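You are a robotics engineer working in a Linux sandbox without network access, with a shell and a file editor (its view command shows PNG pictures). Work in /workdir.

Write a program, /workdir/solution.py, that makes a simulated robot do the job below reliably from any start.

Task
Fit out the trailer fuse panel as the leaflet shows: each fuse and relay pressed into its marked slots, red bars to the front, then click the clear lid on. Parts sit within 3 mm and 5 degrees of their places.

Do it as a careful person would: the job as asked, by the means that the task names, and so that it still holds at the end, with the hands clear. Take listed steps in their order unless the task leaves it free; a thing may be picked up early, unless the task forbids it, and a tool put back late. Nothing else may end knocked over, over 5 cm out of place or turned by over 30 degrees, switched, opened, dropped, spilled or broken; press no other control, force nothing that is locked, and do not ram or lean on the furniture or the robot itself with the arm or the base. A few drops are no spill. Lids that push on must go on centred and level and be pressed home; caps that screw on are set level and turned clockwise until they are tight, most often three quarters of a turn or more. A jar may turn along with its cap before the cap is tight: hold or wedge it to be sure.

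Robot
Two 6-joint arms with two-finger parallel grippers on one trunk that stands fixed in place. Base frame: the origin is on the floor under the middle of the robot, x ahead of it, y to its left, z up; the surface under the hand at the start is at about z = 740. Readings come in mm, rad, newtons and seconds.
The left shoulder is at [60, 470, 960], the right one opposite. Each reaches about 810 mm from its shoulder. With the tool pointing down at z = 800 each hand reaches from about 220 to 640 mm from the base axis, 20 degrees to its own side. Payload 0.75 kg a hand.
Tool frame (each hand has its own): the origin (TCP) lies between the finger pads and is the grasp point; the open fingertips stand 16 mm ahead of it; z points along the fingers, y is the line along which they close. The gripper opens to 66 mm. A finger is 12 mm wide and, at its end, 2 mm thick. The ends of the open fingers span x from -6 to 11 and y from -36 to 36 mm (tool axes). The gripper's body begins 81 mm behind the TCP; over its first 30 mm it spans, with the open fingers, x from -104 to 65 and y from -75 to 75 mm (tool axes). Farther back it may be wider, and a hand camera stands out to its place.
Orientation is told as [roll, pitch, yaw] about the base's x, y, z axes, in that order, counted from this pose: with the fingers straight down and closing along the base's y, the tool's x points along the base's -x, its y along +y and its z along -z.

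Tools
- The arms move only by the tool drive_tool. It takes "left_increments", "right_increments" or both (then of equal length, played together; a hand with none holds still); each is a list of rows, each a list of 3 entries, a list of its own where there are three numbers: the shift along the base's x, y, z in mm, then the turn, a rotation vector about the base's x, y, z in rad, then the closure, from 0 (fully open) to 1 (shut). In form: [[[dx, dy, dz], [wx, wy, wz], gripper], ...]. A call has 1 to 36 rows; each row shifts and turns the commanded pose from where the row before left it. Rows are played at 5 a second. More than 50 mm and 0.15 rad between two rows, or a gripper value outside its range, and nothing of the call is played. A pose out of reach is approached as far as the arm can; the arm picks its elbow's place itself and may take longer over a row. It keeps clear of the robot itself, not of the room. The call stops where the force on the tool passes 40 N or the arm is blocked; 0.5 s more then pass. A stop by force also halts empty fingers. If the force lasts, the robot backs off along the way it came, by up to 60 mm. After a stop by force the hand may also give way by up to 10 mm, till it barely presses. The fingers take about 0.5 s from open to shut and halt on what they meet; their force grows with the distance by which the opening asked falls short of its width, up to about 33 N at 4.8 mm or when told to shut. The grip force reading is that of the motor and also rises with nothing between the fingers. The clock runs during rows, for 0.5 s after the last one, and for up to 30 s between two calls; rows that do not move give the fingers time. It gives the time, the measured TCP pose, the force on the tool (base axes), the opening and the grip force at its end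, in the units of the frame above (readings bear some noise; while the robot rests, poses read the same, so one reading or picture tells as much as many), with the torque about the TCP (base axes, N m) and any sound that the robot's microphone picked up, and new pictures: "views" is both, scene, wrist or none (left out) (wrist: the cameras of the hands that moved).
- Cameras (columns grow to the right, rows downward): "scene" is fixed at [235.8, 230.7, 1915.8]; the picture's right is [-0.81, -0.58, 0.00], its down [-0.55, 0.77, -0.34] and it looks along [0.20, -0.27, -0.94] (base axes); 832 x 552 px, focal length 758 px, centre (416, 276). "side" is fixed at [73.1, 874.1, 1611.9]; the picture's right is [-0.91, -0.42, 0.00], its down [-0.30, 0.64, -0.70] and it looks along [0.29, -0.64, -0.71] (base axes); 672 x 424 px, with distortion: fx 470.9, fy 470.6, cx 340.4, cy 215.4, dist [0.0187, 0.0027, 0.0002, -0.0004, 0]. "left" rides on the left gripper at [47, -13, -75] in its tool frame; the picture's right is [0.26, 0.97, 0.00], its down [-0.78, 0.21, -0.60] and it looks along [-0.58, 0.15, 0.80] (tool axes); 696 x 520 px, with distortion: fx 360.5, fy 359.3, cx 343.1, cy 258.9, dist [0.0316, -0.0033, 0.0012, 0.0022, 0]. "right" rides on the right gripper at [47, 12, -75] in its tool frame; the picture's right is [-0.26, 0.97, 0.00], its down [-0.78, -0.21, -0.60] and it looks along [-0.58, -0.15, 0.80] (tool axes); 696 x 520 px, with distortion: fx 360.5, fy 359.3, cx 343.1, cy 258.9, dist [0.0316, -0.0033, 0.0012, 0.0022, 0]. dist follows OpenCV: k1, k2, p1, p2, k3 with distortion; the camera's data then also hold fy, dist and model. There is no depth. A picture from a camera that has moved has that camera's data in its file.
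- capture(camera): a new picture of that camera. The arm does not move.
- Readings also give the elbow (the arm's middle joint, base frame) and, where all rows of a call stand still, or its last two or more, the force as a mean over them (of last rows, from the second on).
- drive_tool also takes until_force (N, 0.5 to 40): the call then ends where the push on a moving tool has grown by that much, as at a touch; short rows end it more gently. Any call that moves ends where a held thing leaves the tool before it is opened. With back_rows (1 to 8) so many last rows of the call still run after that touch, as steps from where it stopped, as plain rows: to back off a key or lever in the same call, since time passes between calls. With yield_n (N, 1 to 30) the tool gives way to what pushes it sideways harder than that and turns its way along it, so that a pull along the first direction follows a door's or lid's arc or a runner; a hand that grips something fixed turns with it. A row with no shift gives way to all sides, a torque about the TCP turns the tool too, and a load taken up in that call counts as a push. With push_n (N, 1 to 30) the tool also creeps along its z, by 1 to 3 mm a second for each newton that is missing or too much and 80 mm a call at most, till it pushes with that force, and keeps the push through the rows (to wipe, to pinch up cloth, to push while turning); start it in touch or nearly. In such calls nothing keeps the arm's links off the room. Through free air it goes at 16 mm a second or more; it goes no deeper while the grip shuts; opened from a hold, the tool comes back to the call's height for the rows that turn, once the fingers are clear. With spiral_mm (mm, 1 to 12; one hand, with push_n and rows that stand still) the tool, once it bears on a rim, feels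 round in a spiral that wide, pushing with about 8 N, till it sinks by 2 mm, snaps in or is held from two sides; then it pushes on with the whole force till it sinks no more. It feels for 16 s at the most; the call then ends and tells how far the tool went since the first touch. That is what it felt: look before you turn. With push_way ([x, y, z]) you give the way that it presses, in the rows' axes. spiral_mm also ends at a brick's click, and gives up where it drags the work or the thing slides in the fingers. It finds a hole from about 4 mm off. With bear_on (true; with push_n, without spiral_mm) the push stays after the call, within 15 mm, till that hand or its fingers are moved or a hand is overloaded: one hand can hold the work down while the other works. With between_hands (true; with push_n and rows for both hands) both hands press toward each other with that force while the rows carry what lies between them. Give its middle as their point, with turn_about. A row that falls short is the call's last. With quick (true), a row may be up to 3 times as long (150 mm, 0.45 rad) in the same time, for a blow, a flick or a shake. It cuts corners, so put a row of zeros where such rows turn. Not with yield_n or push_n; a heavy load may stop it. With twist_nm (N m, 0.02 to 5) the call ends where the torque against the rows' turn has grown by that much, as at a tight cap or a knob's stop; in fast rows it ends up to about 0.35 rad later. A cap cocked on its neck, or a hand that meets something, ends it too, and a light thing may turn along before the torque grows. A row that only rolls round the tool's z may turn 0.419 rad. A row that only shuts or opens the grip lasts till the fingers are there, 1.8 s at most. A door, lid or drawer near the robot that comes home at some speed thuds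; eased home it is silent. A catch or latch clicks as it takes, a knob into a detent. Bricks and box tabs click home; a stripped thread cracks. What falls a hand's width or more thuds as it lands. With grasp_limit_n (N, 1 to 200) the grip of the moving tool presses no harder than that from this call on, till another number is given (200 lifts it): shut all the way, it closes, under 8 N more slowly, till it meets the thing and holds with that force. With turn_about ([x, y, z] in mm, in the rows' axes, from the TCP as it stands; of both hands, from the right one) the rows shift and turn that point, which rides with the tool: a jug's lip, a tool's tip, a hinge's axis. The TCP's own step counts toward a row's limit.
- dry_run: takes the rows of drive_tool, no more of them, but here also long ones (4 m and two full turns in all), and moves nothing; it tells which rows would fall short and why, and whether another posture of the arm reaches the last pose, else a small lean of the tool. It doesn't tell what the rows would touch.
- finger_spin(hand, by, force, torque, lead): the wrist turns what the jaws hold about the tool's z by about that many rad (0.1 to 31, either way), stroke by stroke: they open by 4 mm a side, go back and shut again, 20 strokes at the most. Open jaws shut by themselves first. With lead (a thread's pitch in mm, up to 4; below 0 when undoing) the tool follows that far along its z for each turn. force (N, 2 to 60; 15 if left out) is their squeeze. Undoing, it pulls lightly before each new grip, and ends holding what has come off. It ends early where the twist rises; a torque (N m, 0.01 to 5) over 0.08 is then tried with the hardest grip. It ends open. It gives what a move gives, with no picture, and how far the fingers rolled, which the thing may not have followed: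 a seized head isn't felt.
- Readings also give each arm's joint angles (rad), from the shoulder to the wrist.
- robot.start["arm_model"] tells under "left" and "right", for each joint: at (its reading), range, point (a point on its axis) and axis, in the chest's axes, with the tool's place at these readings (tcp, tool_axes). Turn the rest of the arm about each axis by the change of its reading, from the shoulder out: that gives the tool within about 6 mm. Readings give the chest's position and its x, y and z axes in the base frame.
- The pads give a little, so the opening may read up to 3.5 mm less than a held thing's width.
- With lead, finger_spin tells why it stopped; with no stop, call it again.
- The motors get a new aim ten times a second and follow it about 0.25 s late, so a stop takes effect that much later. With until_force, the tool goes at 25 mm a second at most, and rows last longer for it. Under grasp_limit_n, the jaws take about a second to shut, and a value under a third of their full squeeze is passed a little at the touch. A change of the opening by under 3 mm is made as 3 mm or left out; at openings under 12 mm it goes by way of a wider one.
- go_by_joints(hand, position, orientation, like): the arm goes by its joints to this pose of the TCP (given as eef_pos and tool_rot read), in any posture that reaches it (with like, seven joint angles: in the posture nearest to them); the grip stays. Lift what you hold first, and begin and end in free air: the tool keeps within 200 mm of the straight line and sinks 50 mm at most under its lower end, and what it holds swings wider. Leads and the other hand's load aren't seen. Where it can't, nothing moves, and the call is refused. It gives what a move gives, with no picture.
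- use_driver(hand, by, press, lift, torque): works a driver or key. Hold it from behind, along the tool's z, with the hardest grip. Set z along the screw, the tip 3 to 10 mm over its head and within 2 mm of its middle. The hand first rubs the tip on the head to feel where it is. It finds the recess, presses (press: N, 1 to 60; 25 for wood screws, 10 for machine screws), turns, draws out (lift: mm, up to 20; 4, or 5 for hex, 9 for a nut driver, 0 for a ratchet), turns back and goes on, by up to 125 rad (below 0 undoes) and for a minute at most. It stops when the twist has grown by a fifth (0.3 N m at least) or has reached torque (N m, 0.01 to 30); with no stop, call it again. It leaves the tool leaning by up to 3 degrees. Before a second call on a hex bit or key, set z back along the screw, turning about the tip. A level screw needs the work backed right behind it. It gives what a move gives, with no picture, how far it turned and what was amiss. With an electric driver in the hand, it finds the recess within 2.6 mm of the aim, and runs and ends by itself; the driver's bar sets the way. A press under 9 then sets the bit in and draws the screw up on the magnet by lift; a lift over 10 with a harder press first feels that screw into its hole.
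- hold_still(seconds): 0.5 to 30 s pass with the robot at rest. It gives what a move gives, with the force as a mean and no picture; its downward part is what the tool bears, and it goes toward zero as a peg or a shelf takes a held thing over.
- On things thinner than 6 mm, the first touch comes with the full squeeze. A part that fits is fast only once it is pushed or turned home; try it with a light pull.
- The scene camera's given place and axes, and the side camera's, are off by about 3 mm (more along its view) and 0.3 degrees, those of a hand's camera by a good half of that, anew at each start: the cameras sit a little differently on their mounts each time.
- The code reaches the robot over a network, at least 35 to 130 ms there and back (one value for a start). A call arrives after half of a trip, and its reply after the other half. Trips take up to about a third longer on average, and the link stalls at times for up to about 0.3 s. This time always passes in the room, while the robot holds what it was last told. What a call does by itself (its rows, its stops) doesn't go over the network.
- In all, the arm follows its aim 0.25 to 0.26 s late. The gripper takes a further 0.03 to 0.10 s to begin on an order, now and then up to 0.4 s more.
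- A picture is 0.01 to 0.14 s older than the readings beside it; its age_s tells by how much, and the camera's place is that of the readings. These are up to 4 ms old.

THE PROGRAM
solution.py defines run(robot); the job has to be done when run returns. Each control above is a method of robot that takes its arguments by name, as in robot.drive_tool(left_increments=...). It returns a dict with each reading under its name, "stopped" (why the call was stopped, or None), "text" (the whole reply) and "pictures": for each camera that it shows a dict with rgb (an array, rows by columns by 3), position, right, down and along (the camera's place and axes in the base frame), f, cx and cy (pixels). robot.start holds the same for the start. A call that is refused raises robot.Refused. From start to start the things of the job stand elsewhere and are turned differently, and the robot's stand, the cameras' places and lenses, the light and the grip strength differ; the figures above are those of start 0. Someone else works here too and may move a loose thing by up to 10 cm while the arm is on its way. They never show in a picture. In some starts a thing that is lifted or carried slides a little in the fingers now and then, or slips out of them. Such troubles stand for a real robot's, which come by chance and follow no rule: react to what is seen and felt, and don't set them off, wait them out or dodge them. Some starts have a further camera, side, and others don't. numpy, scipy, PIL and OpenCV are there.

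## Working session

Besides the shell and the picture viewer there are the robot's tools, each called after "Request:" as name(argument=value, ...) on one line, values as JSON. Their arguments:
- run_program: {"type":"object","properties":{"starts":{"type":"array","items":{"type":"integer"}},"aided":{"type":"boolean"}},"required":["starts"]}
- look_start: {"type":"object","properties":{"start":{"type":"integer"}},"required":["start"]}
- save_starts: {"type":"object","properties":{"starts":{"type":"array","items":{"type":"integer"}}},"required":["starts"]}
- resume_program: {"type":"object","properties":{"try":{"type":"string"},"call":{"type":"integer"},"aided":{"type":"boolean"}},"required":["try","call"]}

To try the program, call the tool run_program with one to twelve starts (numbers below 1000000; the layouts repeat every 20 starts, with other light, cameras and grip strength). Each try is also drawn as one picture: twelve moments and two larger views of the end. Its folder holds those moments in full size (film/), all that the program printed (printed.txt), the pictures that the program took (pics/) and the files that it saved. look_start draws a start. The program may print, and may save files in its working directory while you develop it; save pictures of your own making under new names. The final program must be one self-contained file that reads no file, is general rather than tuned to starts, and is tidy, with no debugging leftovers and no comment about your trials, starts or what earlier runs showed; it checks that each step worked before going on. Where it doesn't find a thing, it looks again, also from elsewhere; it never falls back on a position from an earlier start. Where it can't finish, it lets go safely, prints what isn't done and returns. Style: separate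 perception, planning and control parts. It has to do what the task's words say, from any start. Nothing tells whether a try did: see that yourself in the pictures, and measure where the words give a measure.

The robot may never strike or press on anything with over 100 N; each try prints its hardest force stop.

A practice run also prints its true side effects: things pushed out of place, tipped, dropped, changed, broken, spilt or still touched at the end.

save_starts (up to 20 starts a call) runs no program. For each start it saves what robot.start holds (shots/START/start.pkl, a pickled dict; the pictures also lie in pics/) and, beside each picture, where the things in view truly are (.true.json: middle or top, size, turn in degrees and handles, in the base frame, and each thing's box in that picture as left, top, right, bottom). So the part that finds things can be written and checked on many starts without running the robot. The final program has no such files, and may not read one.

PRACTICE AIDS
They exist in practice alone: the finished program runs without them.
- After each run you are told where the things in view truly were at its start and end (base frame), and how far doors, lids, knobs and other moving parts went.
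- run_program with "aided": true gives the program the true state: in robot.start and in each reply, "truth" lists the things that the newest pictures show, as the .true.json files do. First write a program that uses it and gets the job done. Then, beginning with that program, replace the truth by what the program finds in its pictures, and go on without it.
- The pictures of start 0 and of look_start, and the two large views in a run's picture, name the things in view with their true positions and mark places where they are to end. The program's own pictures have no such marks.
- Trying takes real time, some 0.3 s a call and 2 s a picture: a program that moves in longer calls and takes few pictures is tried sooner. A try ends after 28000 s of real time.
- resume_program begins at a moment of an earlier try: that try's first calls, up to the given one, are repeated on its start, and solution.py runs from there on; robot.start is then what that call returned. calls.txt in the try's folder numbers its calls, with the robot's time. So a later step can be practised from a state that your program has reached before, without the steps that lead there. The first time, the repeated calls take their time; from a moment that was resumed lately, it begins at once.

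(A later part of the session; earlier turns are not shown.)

Request:
run_program(starts=[3], aided=true)

```text
start 3: the program ran to its end; ended at 89 s after 54 calls; force stops 0; side effects: none; picture: runs/003_start3/film.png
truly, at the start (base frame, mm): plug-in relay middle [440.0, -211.0, 767.0], turned -13.0 degrees; plug-in relay middle [503.0, -225.0, 767.0], turned -103.0 degrees; plug-in relay middle [378.0, -197.0, 767.0], turned 167.0 degrees; maxi fuse middle [466.0, 222.0, 765.0], turned -61.0 degrees; maxi fuse middle [385.0, 178.0, 765.0], turned -61.0 degrees; maxi fuse middle [507.0, 244.0, 765.0], turned -61.0 degrees; maxi fuse middle [426.0, 200.0, 765.0], turned -61.0 degrees; clear panel lid middle [297.0, 2.0, 770.0], turned -99.0 degrees; wooden fuse block middle [446.0, 211.0, 750.0], turned -61.0 degrees; banded short socket middle [360.0, 385.0, 759.0], turned -61.0 degrees; wooden relay block middle [440.0, -211.0, 750.0], turned -103.0 degrees; banded short socket middle [435.0, 380.0, 759.0], turned -77.0 degrees; banded deep socket middle [520.0, 380.0, 778.0], turned -109.0 degrees; banded short socket middle [370.0, 450.0, 759.0], turned -135.0 degrees; banded short socket middle [445.0, 445.0, 759.0], turned -93.0 degrees; fuse panel leaflet middle [682.0, -89.0, 873.0], turned -83.0 degrees
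truly, at the end (base frame, mm): plug-in relay middle [440.0, -211.0, 767.0], turned -13.0 degrees; plug-in relay middle [503.0, -225.0, 767.0], turned -103.0 degrees; plug-in relay middle [378.0, -197.0, 767.0], turned 167.0 degrees; maxi fuse middle [466.0, 222.0, 765.0], turned -61.0 degrees; maxi fuse middle [385.0, 178.0, 765.0], turned -61.0 degrees; maxi fuse middle [507.0, 244.0, 765.0], turned -61.0 degrees; maxi fuse middle [426.0, 200.0, 765.0], turned -61.0 degrees; clear panel lid middle [297.0, 2.0, 770.0], turned -99.0 degrees; wooden fuse block middle [446.0, 211.0, 750.0], turned -61.0 degrees; wooden relay block middle [440.0, -211.0, 750.0], turned -103.0 degrees; fuse panel leaflet middle [682.0, -89.0, 873.0], turned -83.0 degrees; banded short socket middle [435.0, 380.0, 759.0], turned -77.0 degrees; banded short socket middle [360.0, 385.0, 759.0], turned -61.0 degrees; banded deep socket middle [520.0, 380.0, 778.0], turned -109.0 degrees; banded short socket middle [445.0, 445.0, 759.0], turned -93.0 degrees; banded deep socket middle [530.0, 450.0, 778.0], turned -125.0 degrees
[1.082, 0.742, 0.0, 1.215, 0.033, 1.164, -0.342]
right t 61.0 cmd [305.   2. 830.] err [-1.8 -2.2 -1.7] [ 2.   1.  -0.3] F [0.3, 0.3, 0.5] None [1.082, 0.742, 0.0, 1.215, 0.033, 1.162, -0.342]
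right t 62.2 cmd [304.   2. 830.] err [-0.7 -1.9 -1.9] [ 2.1  0.9 -0.3] F [1.0, 1.8, 0.5] None [1.082, 0.742, 0.0, 1.215, 0.033, 1.161, -0.342]
right t 63.4 cmd [303.   2. 830.] err [ 0.2 -2.  -2. ] [ 2.1  0.9 -0.2] F [1.7, 1.6, 0.8] None [1.082, 0.742, 0.0, 1.216, 0.033, 1.161, -0.342]
right t 64.5 cmd [302.   2. 830.] err [ 0.8 -2.3 -3.3] [ 2.   1.  -0.2] F [1.8, 2.9, 0.5] None [1.082, 0.742, 0.0, 1.22, 0.033, 1.157, -0.342]
right t 65.7 cmd [301.   2. 830.] err [ 1.  -3.2 -4.9] [ 1.9  1.  -0.2] F [1.8, 3.9, -0.2] None [1.082, 0.742, 0.0, 1.227, 0.033, 1.152, -0.342]
right t 66.9 cmd [300.   2. 830.] err [ 1.4 -3.9 -5.5] [ 1.8  1.  -0.2] F [2.0, 3.1, -0.9] None [1.084, 0.742, 0.0, 1.229, 0.033, 1.152, -0.342]
right t 68.1 cmd [299.   2. 830.] err [ 0.1 -3.8 -6.7] [ 1.8  1.2 -0.1] F [2.5, 4.0, -0.6] None [1.087, 0.742, 0.0, 1.232, 0.033, 1.152, -0.34]
right t 69.2 cmd [298.   2. 830.] err [ 0.9 -3.9 -6.7] [ 1.8  1.2 -0.1] F [2.4, 4.0, 0.5] None [1.087, 0.742, 0.0, 1.234, 0.033, 1.15, -0.34]
right t 70.4 cmd [297.   2. 830.] err [ 0.8 -4.8 -8.4] [ 1.5  1.2 -0.1] F [2.4, 5.2, -1.3] None [1.089, 0.742, 0.0, 1.239, 0.033, 1.147, -0.339]
right t 73.8 cmd [ 300. -300.  950.] err [-1.7 -0.4  3.4] [ 0.4 -2.3  0.4] F [2.6, 2.0, 0.3] None [0.632, -0.173, 0.0, 2.129, -0.019, 1.148, 0.632]
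left t 76.6 cmd [430. 200. 900.] err [-4.1  4.6  1.3] [-0.3  0.4  0. ] F [-2.9, 4.1, -0.7] None [0.625, 0.408, 0.0, 1.541, 0.009, 1.197, 0.62]
left t 78.6 cmd [426. 200. 820.] err [-0.2  2.8  5.4] [-0.2 -0.8 -0.1] F [0.7, -0.2, 1.5] None [0.634, 0.518, 0.0, 1.639, -0.005, 0.97, 1.14]
left t 82.4 cmd [426. 200. 810.] err [-5.3  2.   2.5] [-0.6  1.3  0.2] F [-2.9, 1.8, 1.3] None [0.63, 0.546, 0.0, 1.639, 0.026, 0.969, -0.447]
left t 83.8 cmd [385. 178. 805.] err [-1.5  4.1 -5.6] [-0.1  1.9 -0.5] F [4.1, -3.0, -1.9] None [0.717, 0.538, 0.0, 1.712, 0.03, 0.918, -0.374]
left t 85.6 cmd [385. 178. 900.] err [-4.4  5.  -7.8] [ 0.3  2.6 -0.3] F [-1.4, 0.0, -2.8] None [0.717, 0.375, 0.0, 1.628, 0.028, 1.176, -0.363]
left t 87.6 cmd [400.  40. 850.] err [-4.3  5.3  2.4] [0.4 2.  0.3] F [-4.3, 6.4, -0.4] None [0.894, 0.799, 0.0, 1.023, 0.023, 1.349, -0.677]
left t 89.2 cmd [400.  40. 820.] err [ -4.8   3.4 -10. ] [ 1.   2.6 -0.4] F [4.2, -5.8, -1.1] None [0.833, 0.735, 0.0, 1.316, 0.243, 0.951, -0.867]
```

```bash
cd /workdir; ls runs/003_start3 runs/003_start3/pics | head -80 | tr '\n' ' '; head -50 runs/003_start3/printed.txt | cut -c1-900; head -5 runs/003_start3/calls.txt
```

```text
runs/003_start3: calls.txt film film.png log.pkl pics printed.txt solution.py  runs/003_start3/pics: 000_left.json 000_left.png 000_right.json 000_right.png 000_scene.json 000_scene.png 000_side.json 000_side.png 003_right.json 003_right.png 005_right.json 005_right.png 006_right.json 006_right.png 007_right.json 007_right.png 008_right.json 008_right.png 010_right.json 010_right.png 011_right.json 011_right.png 012_right.json 012_right.png 013_right.json 013_right.png 015_right.json 015_right.png 016_right.json 016_right.png 016_scene.json 016_scene.png 017_right.json 017_right.png 017_scene.json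 017_scene.png 018_right.json 018_right.png 018_scene.json 018_scene.png 019_right.json 019_right.png 020_right.json 020_right.png 021_right.json 021_right.png 024_right.json 024_right.png 025_right.json 025_right.png 025_scene.json 025_scene.png 026_right.json 026_right.png 057_left.json 057_left.png 059_left.json 059_left.png 060_left.json 060_left.png 060_scene.json 060_scene.png 061_left.json 061_left.png 063_left.json 063_left.png 063_scene.json 063_scene.png 064_left.json 064_left.png /workdir/runs/003_start3 True 3.13.15 (main, Aug  5 2026, 12:25:43) [GCC 15.3.0]
['Refused', 'start']
left t 3.0 cmd [ 300.  400. 1000.] err [ 0.5 -1.8  2.9] [-0.6  0.2  0. ] F [3.2, -1.8, 0.3] None [0.281, -0.337, 0.0, 2.108, 0.01, 1.37, 0.278]
t: 3.0
left_eef_pos: [300.5, 398.2, 1002.9]
left_tool_rot: [-0.011, 0.003, 0.0]
left_ft_force: [3.2, -1.8, 0.3]
left_mean force: [2.76, -1.21, 0.95]
left_torque: [0.04, 0.0, 0.06]
left_width: 65.9
left_gripper_force: 0.0
left_joint angles: [0.281, -0.337, 0.0, 2.108, 0.01, 1.37, 0.278]
left_elbow: [18.9, 482.0, 1263.0]
right_eef_pos: [265.0, -114.4, 1073.7]
right_tool_rot: [-0.014, 0.011, 0.006]
right_ft_force: [1.1, 3.8, 1.7]
right_mean force: [1.01, 2.36, 1.55]
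right_torque: [-0.04, -0.01, -0.02]
right_width: 65.9
right_gripper_force: 0.1
right_joint angles: [1.047, 0.192, 0.0, 1.279, 0.002, 1.689, 1.042]
right_elbow: [117.9, -369.7, 1243.0]
left joints allow a turn about the tool's z of: [3.316, -2.793]
chest position: [0.0, 0.0, 959.8]
chest axes: [[1.0, 0.0, 0.0], [0.0, 1.0, 0.0], [0.0, 0.0, 1.0]]
dict_keys(['stopped', 'text', 't', 'left_eef_pos', 'left_tool_rot', 'left_ft_force', 'left_mean force', 'left_torque', 'left_width', 'left_gripper_force', 'left_joint angles', 'left_elbow', 'right_eef_pos', 'right_tool_rot', 'right_ft_force', 'right_mean force', 'right_torque', 'right_width', 'right_gripper_force', 'right_joint angles', 'right_elbow', "left joints allow a turn about the tool's z of", 'chest position', 'chest axes', 'truth', 'pictures'])
{'stopped': None, 'text': 'right hand would fall short: row 1 (row 1: the arm is stretched; short by 232.0 mm and 0.0 rad; no clear posture reaches the last pose from here)', 'right hand would fall short': 'row 1 (row 1: the arm is stretched; short by 232.0 mm and 0.0 rad; no clear posture reaches the last pose from here)', 'truth': [{'name': 'plug-in relay', 'centre': [440.0, -211.0, 767.0], 'size': [28.0, 28.0, 37.0], 'yaw': -13.0, 'tilt': 0, 'foot_top_z': [749.0, 786.0]}, {'name': 'plug-in relay', 'centre': [503.0, -225.0, 767.0], 'size': [28.0, 28.0, 37.0], 'yaw': -103.0, 'tilt': 0, 'foot_top_z': [749.0, 786.0]}, {'name': 'plug-in relay', 'centre': [378.0, -197.0, 767.0], 'size': [28.0, 28.0, 37.0], 'yaw': 167.0, 'tilt': 0, 'foot_top_z': [749.0, 786.0]}, {'name': 'maxi fuse', 'centre': [466.0, 222.0, 765.0], 'size': [29.0, 9.0, 34.0], 'yaw': -61.0, 'tilt': 0, 'foot_top_z': [747.0, 78
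right t 5.8 cmd [420. -30. 900.] err [-2.1 -2.3 -2.7] [-0.   0.1  0.1] F [1.2, 2.3, 1.4] None [0.885, 0.859, 0.0, 0.757, 0.002, 1.527, 0.881]
right t 7.2 cmd [420. -30. 850.] err [-1.3 -1.1  4.6] [ 0.6 -0.3  0.1] F [1.1, 0.8, 2.1] None [0.885, 0.878, 0.0, 0.864, 0.003, 1.388, 0.881]
right t 8.4 cmd [420. -30. 820.] err [-1.3 -1.1  4.3] [ 0.4 -0.1  0.1] F [0.8, 0.7, 1.8] None [0.885, 0.916, 0.0, 0.897, 0.003, 1.323, 0.881]
right t 9.6 cmd [420. -60. 820.] err [ -2.9  -4.9 -10. ] [-0.5  0.9 -0.3] F [5.7, 6.7, -1.7] None [0.846, 0.84, 0.0, 1.094, 0.007, 1.225, 0.846]
right t 11.0 cmd [420. -60. 820.] err [-3.  -5.4 -9.8] [-0.6  0.9  0. ] F [4.4, 5.2, -1.5] None [0.846, 0.838, 0.0, 1.094, 0.005, 1.227, 0.843]
right t 12.2 cmd [420. -60. 820.] err [-4.2 -6.2 -9.4] [-0.9  1.2  0. ] F [0.1, -0.4, -1.5] None [0.846, 0.838, 0.0, 1.094, 0.007, 1.236, 0.843]
right t 13.6 cmd [460. -30. 830.] err [-3.7 -3.2 -3.4] [-0.1  0.5 -0.1] F [-7.5, -7.2, -0.2] None [0.833, 1.077, 0.0, 0.572, 0.005, 1.501, 0.833]
right t 15.2 cmd [470. -60. 830.] err [ -1.6  -6.5 -14.1] [-0.6  1.3  0.2] F [6.3, 6.7, -1.6] None [0.843, 0.836, 0.0, 1.098, -0.211, 1.063, 0.927]
right t 17.6 cmd [430. -60. 850.] err [-4.4 -3.9 -4.1] [-0.2  1.3 -0.2] F [-3.5, -4.8, -0.7] None [0.833, 0.819, 0.0, 1.007, 0.016, 1.335, 0.047]
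right t 20.0 cmd [430. -40. 850.] err [-1.3 -4.4 -2.9] [-0.7  2.1 -0.6] F [-6.6, -7.0, 0.4] None [0.85, 0.913, 0.0, 0.824, 0.019, 1.44, -0.714]
right t 21.6 cmd [430. -20. 850.] err [ -4.1  -4.1 -14.2] [-1.2  2.5  0.5] F [5.3, 4.6, -1.7] None [0.794, 0.784, 0.0, 1.148, 0.305, 1.025, -0.913]
right t 23.8 cmd [430. -60. 850.] err [-0.2 -2.2  1.3] [ 2.5  1.5 -0.8] F [-3.2, -2.4, 1.7] None [0.894, 1.213, 0.0, 0.251, -0.178, 1.934, -0.709]
right t 27.6 cmd [ 440. -211.  860.] err [-3.3  1.1 -6.5] [-0.  -1.6  0.7] F [4.4, 3.6, -1.5] None [0.613, 0.48, 0.0, 1.599, -0.019, 1.042, 0.609]
right t 29.0 cmd [ 440. -211.  820.] err [-2.  -0.1  5.7] [ 0.1 -2.8  0. ] F [1.1, 1.4, 2.0] None [0.613, 0.518, 0.0, 1.639, -0.033, 0.944, 0.857]
right t 30.6 cmd [ 378. -197.  810.] err [-1.5 -3.2 -3.5] [-0.9 -1.9  0.2] F [2.8, 3.6, -1.4] None [0.723, 0.459, 0.0, 1.827, -0.044, 0.84, 0.974]
right t 32.6 cmd [ 503. -225.  810.] err [-4.8 -1.1 -1.4] [-0.5 -2.1 -0.1] F [-5.2, -2.6, 1.6] None [0.518, 0.679, 0.0, 1.407, -0.03, 1.028, 0.761]
right t 34.6 cmd [ 400. -225.  900.] err [ 1.4 -1.7 -2.4] [ 0.2 -1.9 -0.3] F [4.0, 3.6, -1.5] None [0.628, 0.297, 0.0, 1.731, -0.019, 1.086, 0.642]
right t 37.4 cmd [297.   2. 850.] err [-3.6 -4.2 -3.2] [-0.2 -2.3  0.3] F [-2.4, -4.5, 1.0] None [1.122, 0.7, 0.0, 1.229, -0.038, 1.199, 1.129]
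right t 40.8 cmd [297.   2. 850.] err [-4.9 -3.7 -3.8] [ 1.6  1.1 -0.2] F [-2.8, -4.7, 0.9] None [1.1, 0.7, 0.0, 1.229, 0.033, 1.197, -0.325]
right t 42.0 cmd [297.   2. 830.] err [-2.2  0.3  2.7] [ 2.5  0.6 -0.1] F [0.5, 2.0, 2.1] None [1.098, 0.721, 0.0, 1.237, 0.033, 1.148, -0.326]
right t 43.2 cmd [297.   2. 830.] err [-2.2  0.1  2.4] [ 2.5  0.6 -0.2] F [0.0, 0.7, 1.7] None [1.098, 0.721, 0.0, 1.239, 0.033, 1.148, -0.326]
right t 44.4 cmd [298.   2. 830.] err [-3.3 -0.2  1.8] [ 2.4  0.7 -0.2] F [-0.8, -1.6, 0.8] None [1.098, 0.723, 0.0, 1.239, 0.033, 1.148, -0.326]
right t 45.5 cmd [299.   2. 830.] err [-4.2 -0.9 -0.3] [ 2.2  0.7 -0.2] F [-1.3, -3.5, 0.0] None [1.096, 0.726, 0.0, 1.239, 0.033, 1.148, -0.328]
1 3.0 s drive_tool
2 3.1 s dry_run
3 5.8 s drive_tool
4 7.2 s drive_tool
5 8.4 s drive_tool
```

View /workdir/runs/003_start3/film.png

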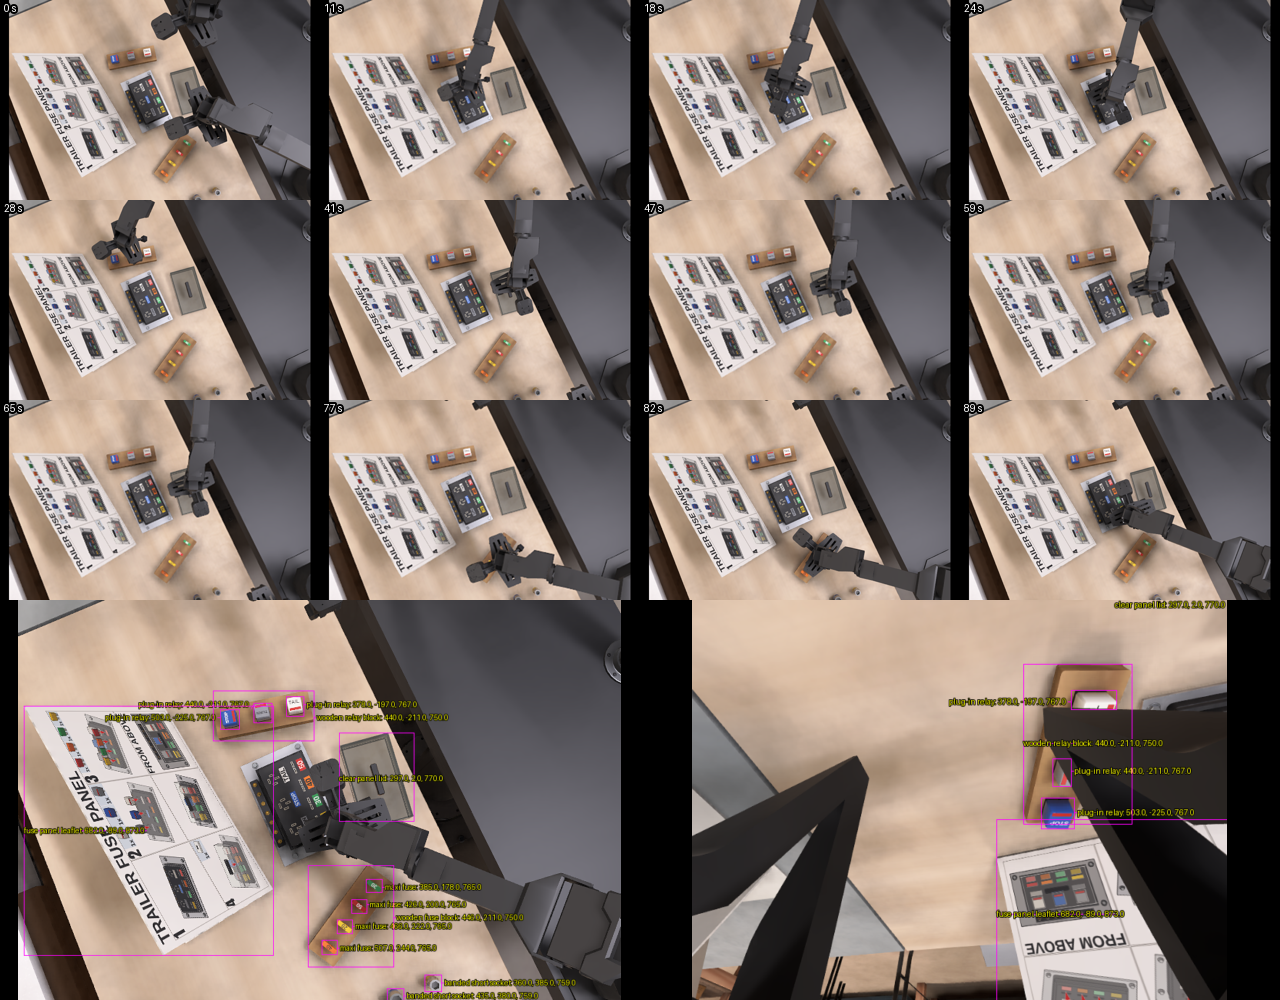

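```bash
cd /workdir; cat > dev/m.py <<'E'
import sys, cv2, numpy as np, os
def mont(files,out,cols=2,scale=1.0,crop=None):
    ims=[]
    for f in files:
        im=cv2.imread(f) if isinstance(f,str) else f.copy()
        if crop: im=im[crop[1]:crop[3],crop[0]:crop[2]]
        if scale!=1: im=cv2.resize(im,None,fx=scale,fy=scale,interpolation=cv2.INTER_CUBIC if scale>1 else cv2.INTER_AREA)
        im=im.copy()
        if isinstance(f,str): cv2.putText(im,os.path.basename(f)[:-4],(5,18),0,.6,(255,0,255),2)
        ims.append(im)
    H=max(i.shape[0] for i in ims); W=max(i.shape[1] for i in ims)
    ims=[cv2.copyMakeBorder(i,0,H-i.shape[0],0,W-i.shape[1],cv2.BORDER_CONSTANT) for i in ims]
    while len(ims)%cols: ims.append(np.zeros_like(ims[0]))
    cv2.imwrite(out,np.vstack([np.hstack(ims[i:i+cols]) for i in range(0,len(ims),cols)]))
if __name__=='__main__':
    d,cols,scale=sys.argv[1],int(sys.argv[2]),float(sys.argv[3])
    crop=[int(v) for v in os.environ['CROP'].split(',')] if 'CROP' in os.environ else None
    mont([f'{d}/{n}.png' for n in sys.argv[4:]],os.environ.get('OUT','/workdir/view/a.png'),cols,scale,crop)
E
python3 dev/m.py runs/003_start3/pics 2 1 006_right 007_right 010_right 011_right 013_right 016_right; OUT=view/b.png python3 dev/m.py runs/003_start3/pics 2 1 019_right 020_right 024_right 026_right 059_left 061_left
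```

```text
(no output)
```

View /workdir/view/a.png

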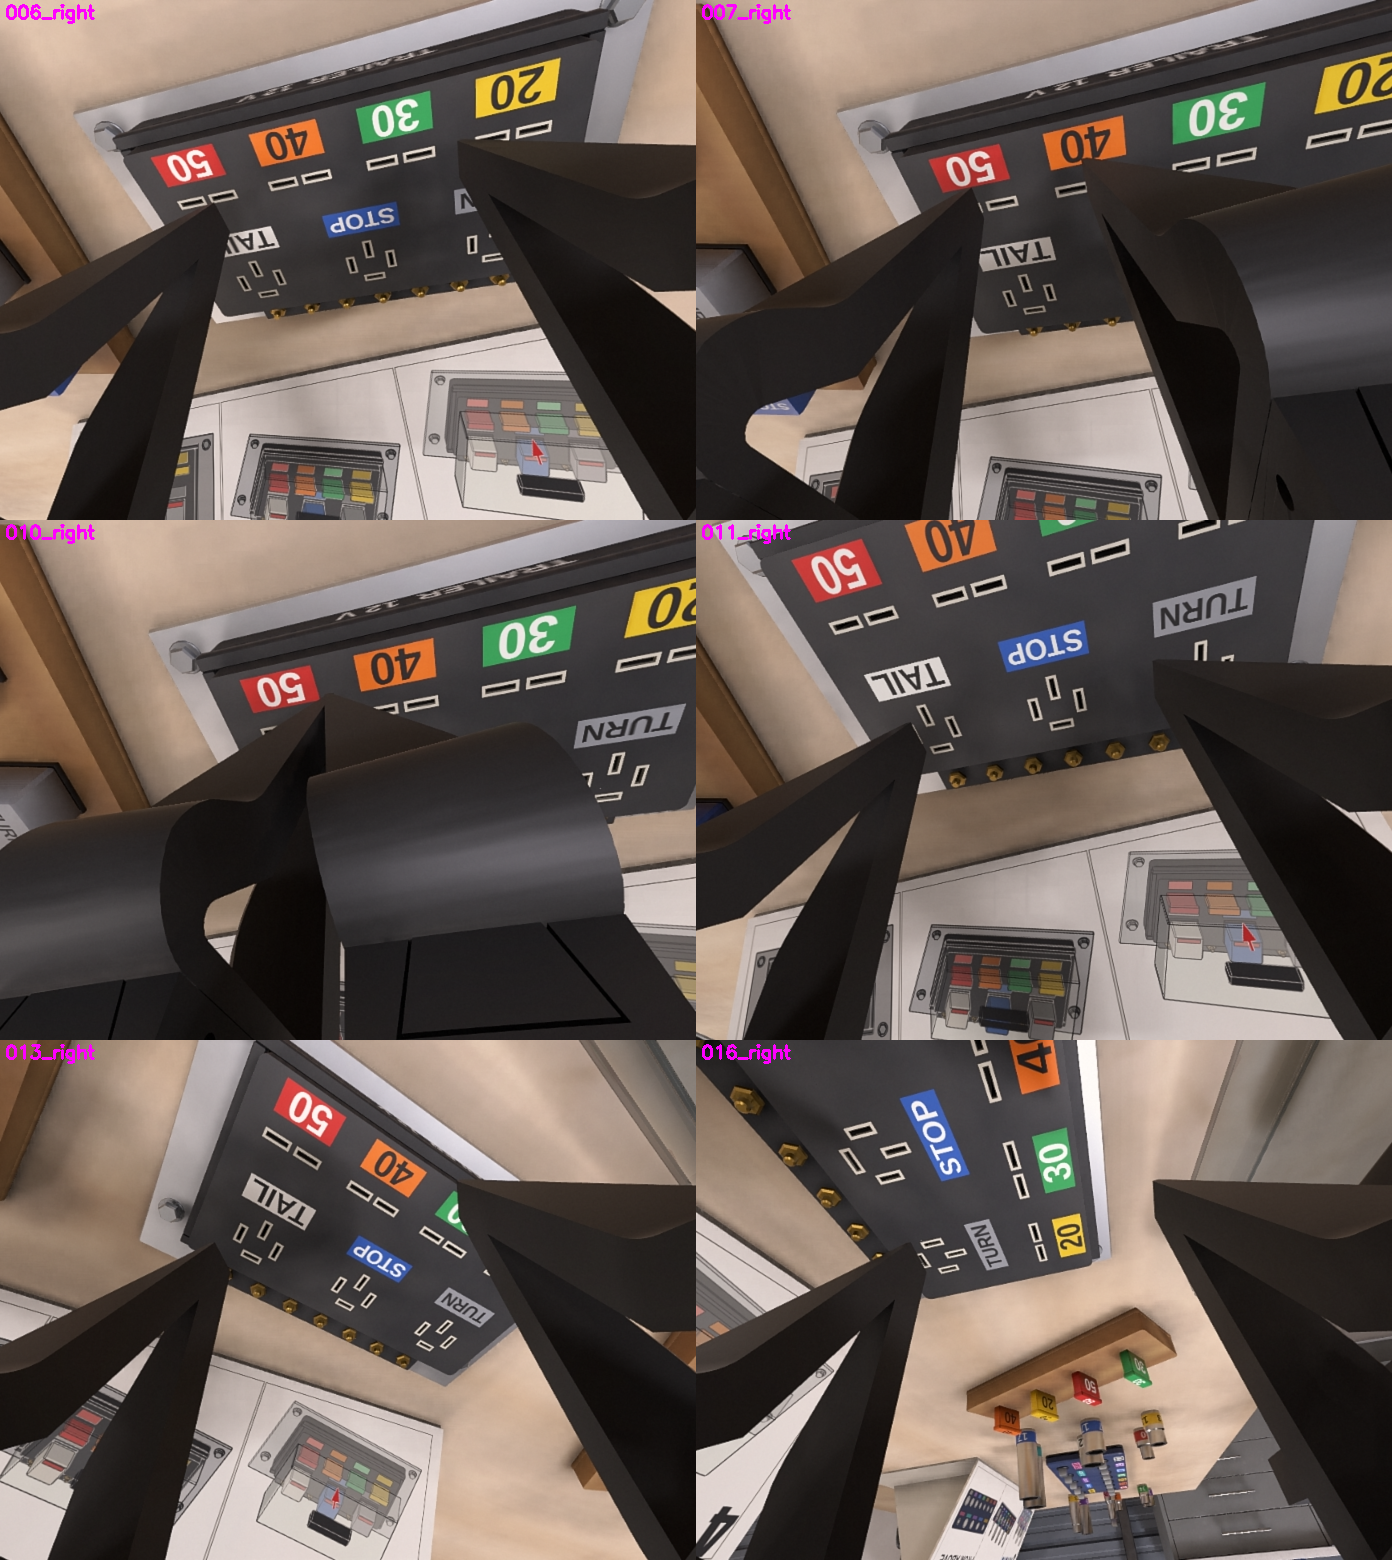

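View /workdir/view/b.png

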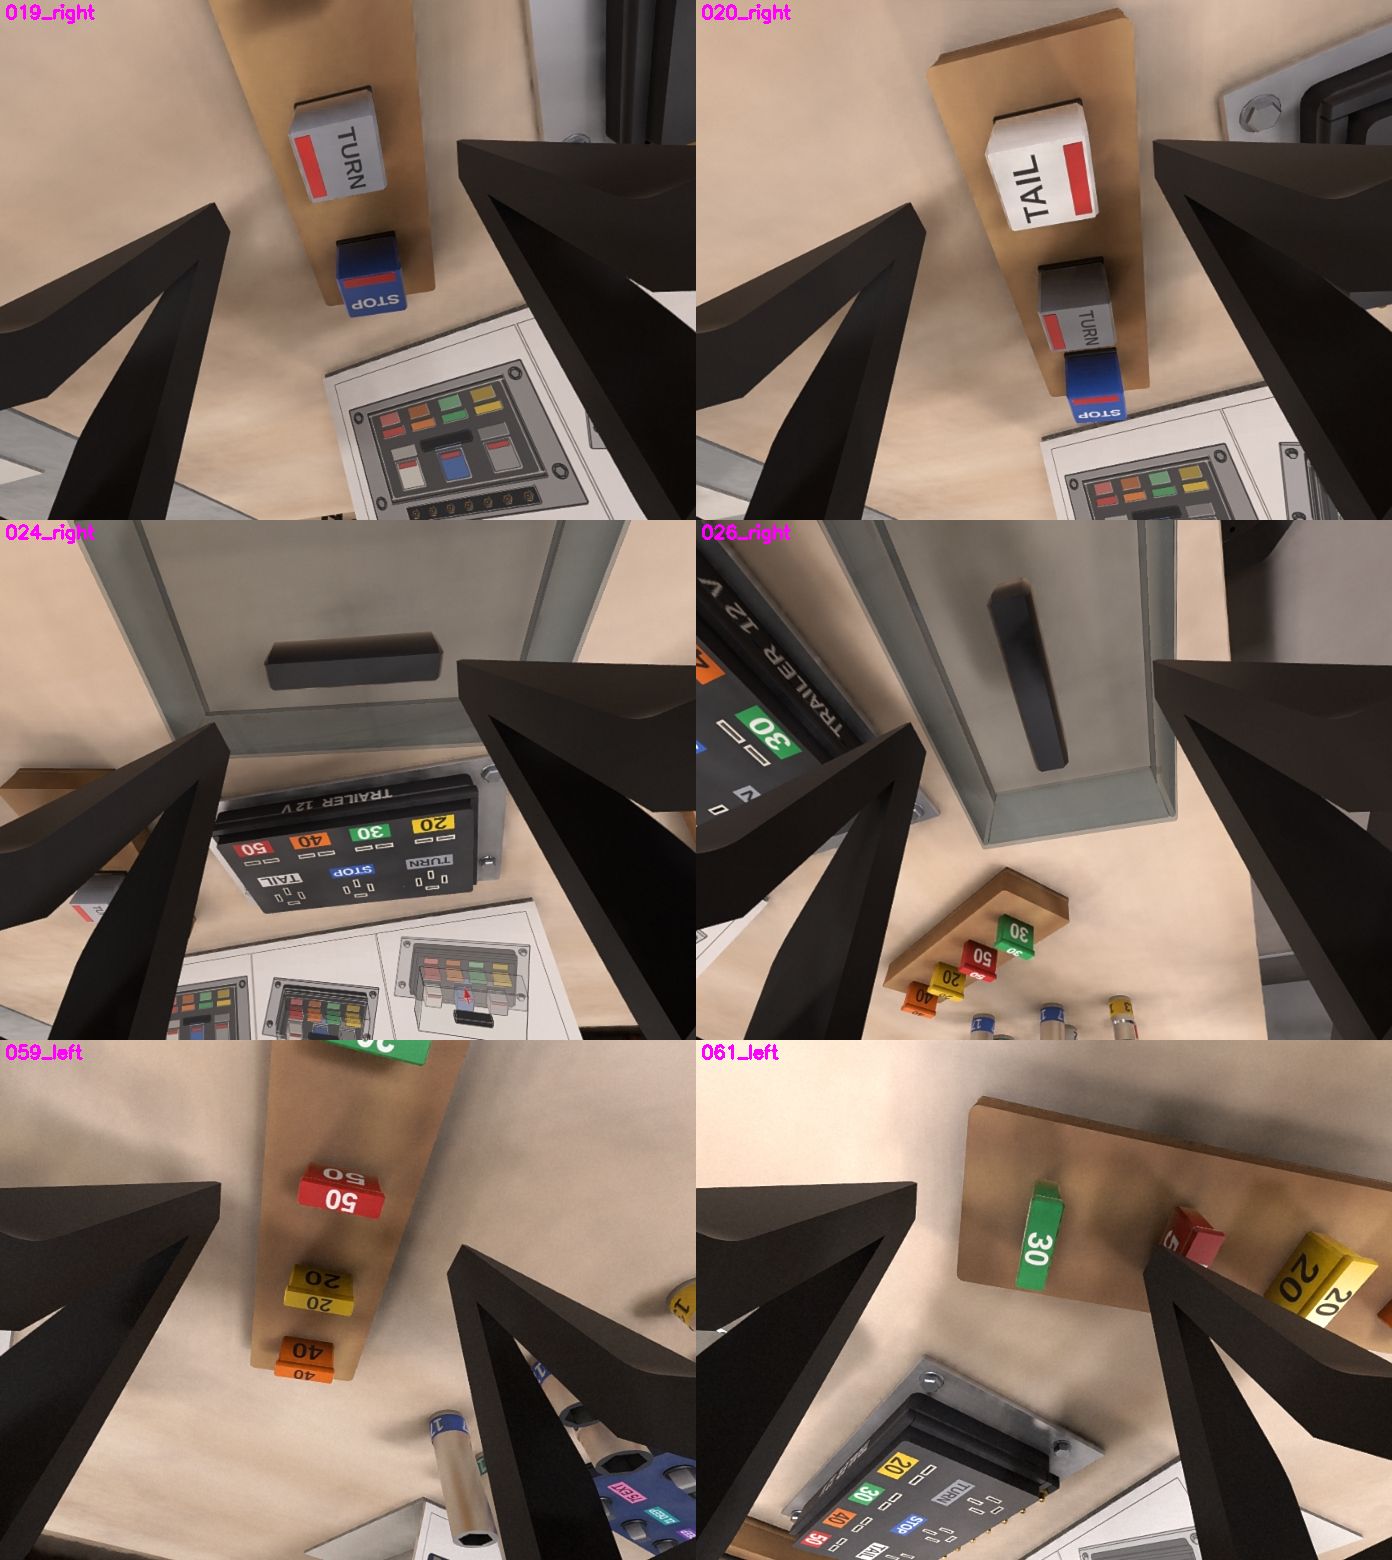

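```bash
cd /workdir; cat > dev/cam.py <<'E'
import json, cv2, numpy as np, pickle
from scipy.spatial.transform import Rotation as Rot
def load(base):
    d=json.load(open(base+'.json')); d['rgb']=cv2.imread(base+'.png')[:,:,::-1].copy(); return d
def KD(d):
    K=np.array([[d['f'],0,d['cx']],[0,d.get('fy',d['f']),d['cy']],[0,0,1.]]); return K,np.array(d.get('dist',[0,0,0,0,0]),float)
def Twc(d):
    R=np.array([d['right'],d['down'],d['along']]).T; u,_,v=np.linalg.svd(R); T=np.eye(4); T[:3,:3]=u@v; T[:3,3]=d['position']; return T
def proj(d,Tco,P):
    P=np.asarray(P,float); c=P@Tco[:3,:3].T+Tco[:3,3]; x=c[...,0]/c[...,2]; y=c[...,1]/c[...,2]
    K,D=KD(d); r2=x*x+y*y; g=1+D[0]*r2+D[1]*r2*r2
    xd=x*g+2*D[2]*x*y+D[3]*(r2+2*x*x); yd=y*g+D[2]*(r2+2*y*y)+2*D[3]*x*y
    return np.stack([K[0,0]*xd+K[0,2],K[1,1]*yd+K[1,2]],-1)
def back(d,Toc,uv,z):
    K,D=KD(d); n=cv2.undistortPoints(np.array(uv,float).reshape(-1,1,2),K,D).reshape(-1,2)
    r=np.c_[n,np.ones(len(n))]@Toc[:3,:3].T; t=(z-Toc[2,3])/r[:,2]; return Toc[:3,3]+r*t[:,None]
def ortho(d,Tco,xr,yr,z,s):
    xs=np.arange(xr[0],xr[1]+1e-6,1/s); ys=np.arange(yr[1],yr[0]-1e-6,-1/s); X,Y=np.meshgrid(xs,ys)
    uv=proj(d,Tco,np.stack([X,Y,np.full_like(X,z)],-1)).astype(np.float32)
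    return cv2.remap(d['rgb'],uv[...,0],uv[...,1],cv2.INTER_CUBIC)
def T(yaw,p):
    M=np.eye(4); M[:3,:3]=Rot.from_euler('z',yaw,degrees=True).as_matrix(); M[:3,3]=p; return M
def grid(im,xr,yr,s,step=10):
    im=im.copy(); o=im.copy()
    for x in np.arange(np.ceil(xr[0]/step)*step,xr[1]+1e-6,step):
        u=int(round((x-xr[0])*s)); cv2.line(o,(u,0),(u,im.shape[0]),(0,255,255),1); cv2.putText(im,f'{x:g}',(u+2,12),0,.4,(255,0,255),1)
    for y in np.arange(np.ceil(yr[0]/step)*step,yr[1]+1e-6,step):
        v=int(round((yr[1]-y)*s)); cv2.line(o,(0,v),(im.shape[1],v),(0,255,255),1); cv2.putText(im,f'{y:g}',(2,v-2),0,.4,(255,0,255),1)
    return cv2.addWeighted(im,.75,o,.25,0)
def save(f,im): cv2.imwrite('/workdir/view/'+f,im[:,:,::-1])
E
cat > dev/t1.py <<'E'
import sys; sys.path.insert(0,'/workdir/dev')
from cam import *
from scipy.optimize import least_squares
# label centres picked in the scene picture of layout 10
d=load('shots/10/pics/000_scene')
px=np.array([[604,494],[701,510],[799,525],[898,541],[598,591],[735,613],[871,634]])/3.5+[200,220]-0.36
for z in (765,770,775): 
    P=back(d,Twc(d),px,z); print(z,np.round(P[:,:2],1).tolist(),np.linalg.norm(P[0]-P[3])/3,np.linalg.norm(P[4]-P[6])/2)
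d=load('runs/003_start3/pics/011_right')
obj=np.array([[54,-34,0],[18,-34,0],[-18,-34,0],[-54,-34,0],[52,0,0],[0,0,0],[-52,0,0]],float)
d=load('runs/003_start3/pics/006_right')
E
python3 dev/t1.py; CROP=0,0,696,330 python3 dev/m.py runs/003_start3/pics 1 2 005_right
```

```text
765 [[417.7, -142.6], [417.9, -104.8], [417.7, -66.8], [417.8, -28.5], [455.1, -138.0], [455.0, -85.4], [454.7, -33.6]] 38.02228089497596 52.182778637384665
770 [[418.9, -142.1], [419.1, -104.5], [418.9, -66.7], [419.0, -28.7], [456.1, -137.5], [456.0, -85.2], [455.7, -33.7]] 37.81380254814529 51.89665746928847
775 [[420.1, -141.6], [420.4, -104.1], [420.1, -66.6], [420.2, -28.8], [457.1, -137.0], [457.0, -85.0], [456.7, -33.7]] 37.60532420131462 51.610536301192276
```

View /workdir/view/a.png

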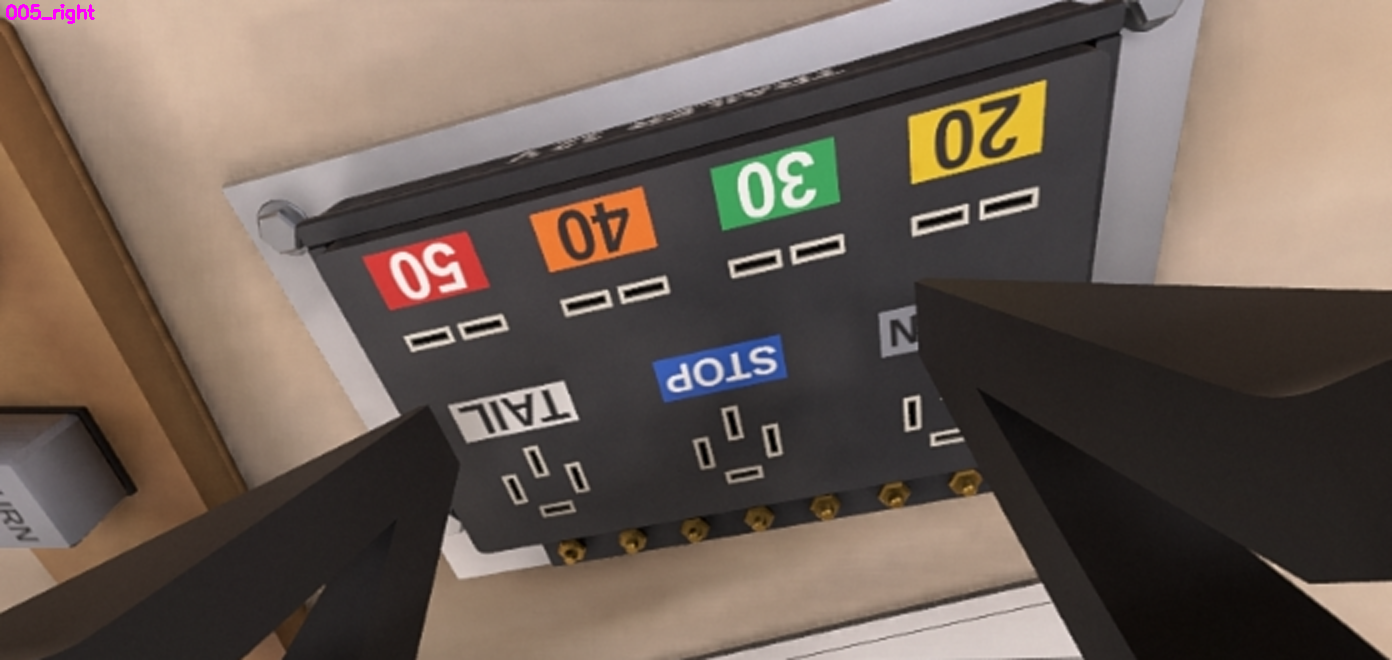

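```bash
cd /workdir; cat > dev/t1.py <<'E'
import sys; sys.path.insert(0,'/workdir/dev')
from cam import *
from scipy.optimize import least_squares
d=load('runs/003_start3/pics/005_right')
# corners: TL,TR,BR,BL in picture
c={'50':[(363,256),(470,232),(490,289),(390,311)],'40':[(529,215),(643,186),(658,246),(550,272)],'30':[(711,168),(834,137),(840,202),(724,230)],'20':[(908,116),(1046,80),(1043,152),(912,183)],
'TAIL':[(448,403),(565,381),(580,421),(466,443)],'STOP':[(653,362),(781,335),(787,379),(663,402)]}
uv=(np.array(sum(c.values(),[]),float)+.5)/2-.5
def model(q):
    w,h,w2,h2,dy=q; P=[]
    for x in (57,19,-19,-57): P+=[(x+w/2,-37-h/2,0),(x-w/2,-37-h/2,0),(x-w/2,-37+h/2,0),(x+w/2,-37+h/2,0)]
    for x in (52,0): P+=[(x+w2/2,dy-h2/2,0),(x-w2/2,dy-h2/2,0),(x-w2/2,dy+h2/2,0),(x+w2/2,dy+h2/2,0)]
    return np.array(P,float)
K,D=KD(d); q=[24,14,30,12,0]
ok,rv,tv=cv2.solvePnP(model(q),uv,K,D)
def mk(x):
    M=np.eye(4); M[:3,:3]=Rot.from_rotvec(x[:3]).as_matrix(); M[:3,3]=x[3:6]; return M
s=least_squares(lambda x:(proj(d,mk(x),model(x[6:]))-uv).ravel(),np.r_[rv.ravel(),tv.ravel(),q])
print(s.x[6:],np.sqrt(np.mean(s.fun**2)))
M=mk(s.x); W=Twc(d)@M; print(W[:3,3],Rot.from_matrix(W[:3,:3]).as_euler('xyz',degrees=True))
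xr,yr=(-100,100),(-65,65)
save('a.png',grid(ortho(d,M,xr,yr,0,8),xr,yr,8))
np.save('dev/M005.npy',M)
E
python3 dev/t1.py
```

```text
[24.13168096 12.06456123 30.20059167 11.16147578 -0.22770286] 0.45460321787140706
[445.21982935 -29.75700454 772.89422781] [ -0.53311156   2.13803488 -91.24168497]
```

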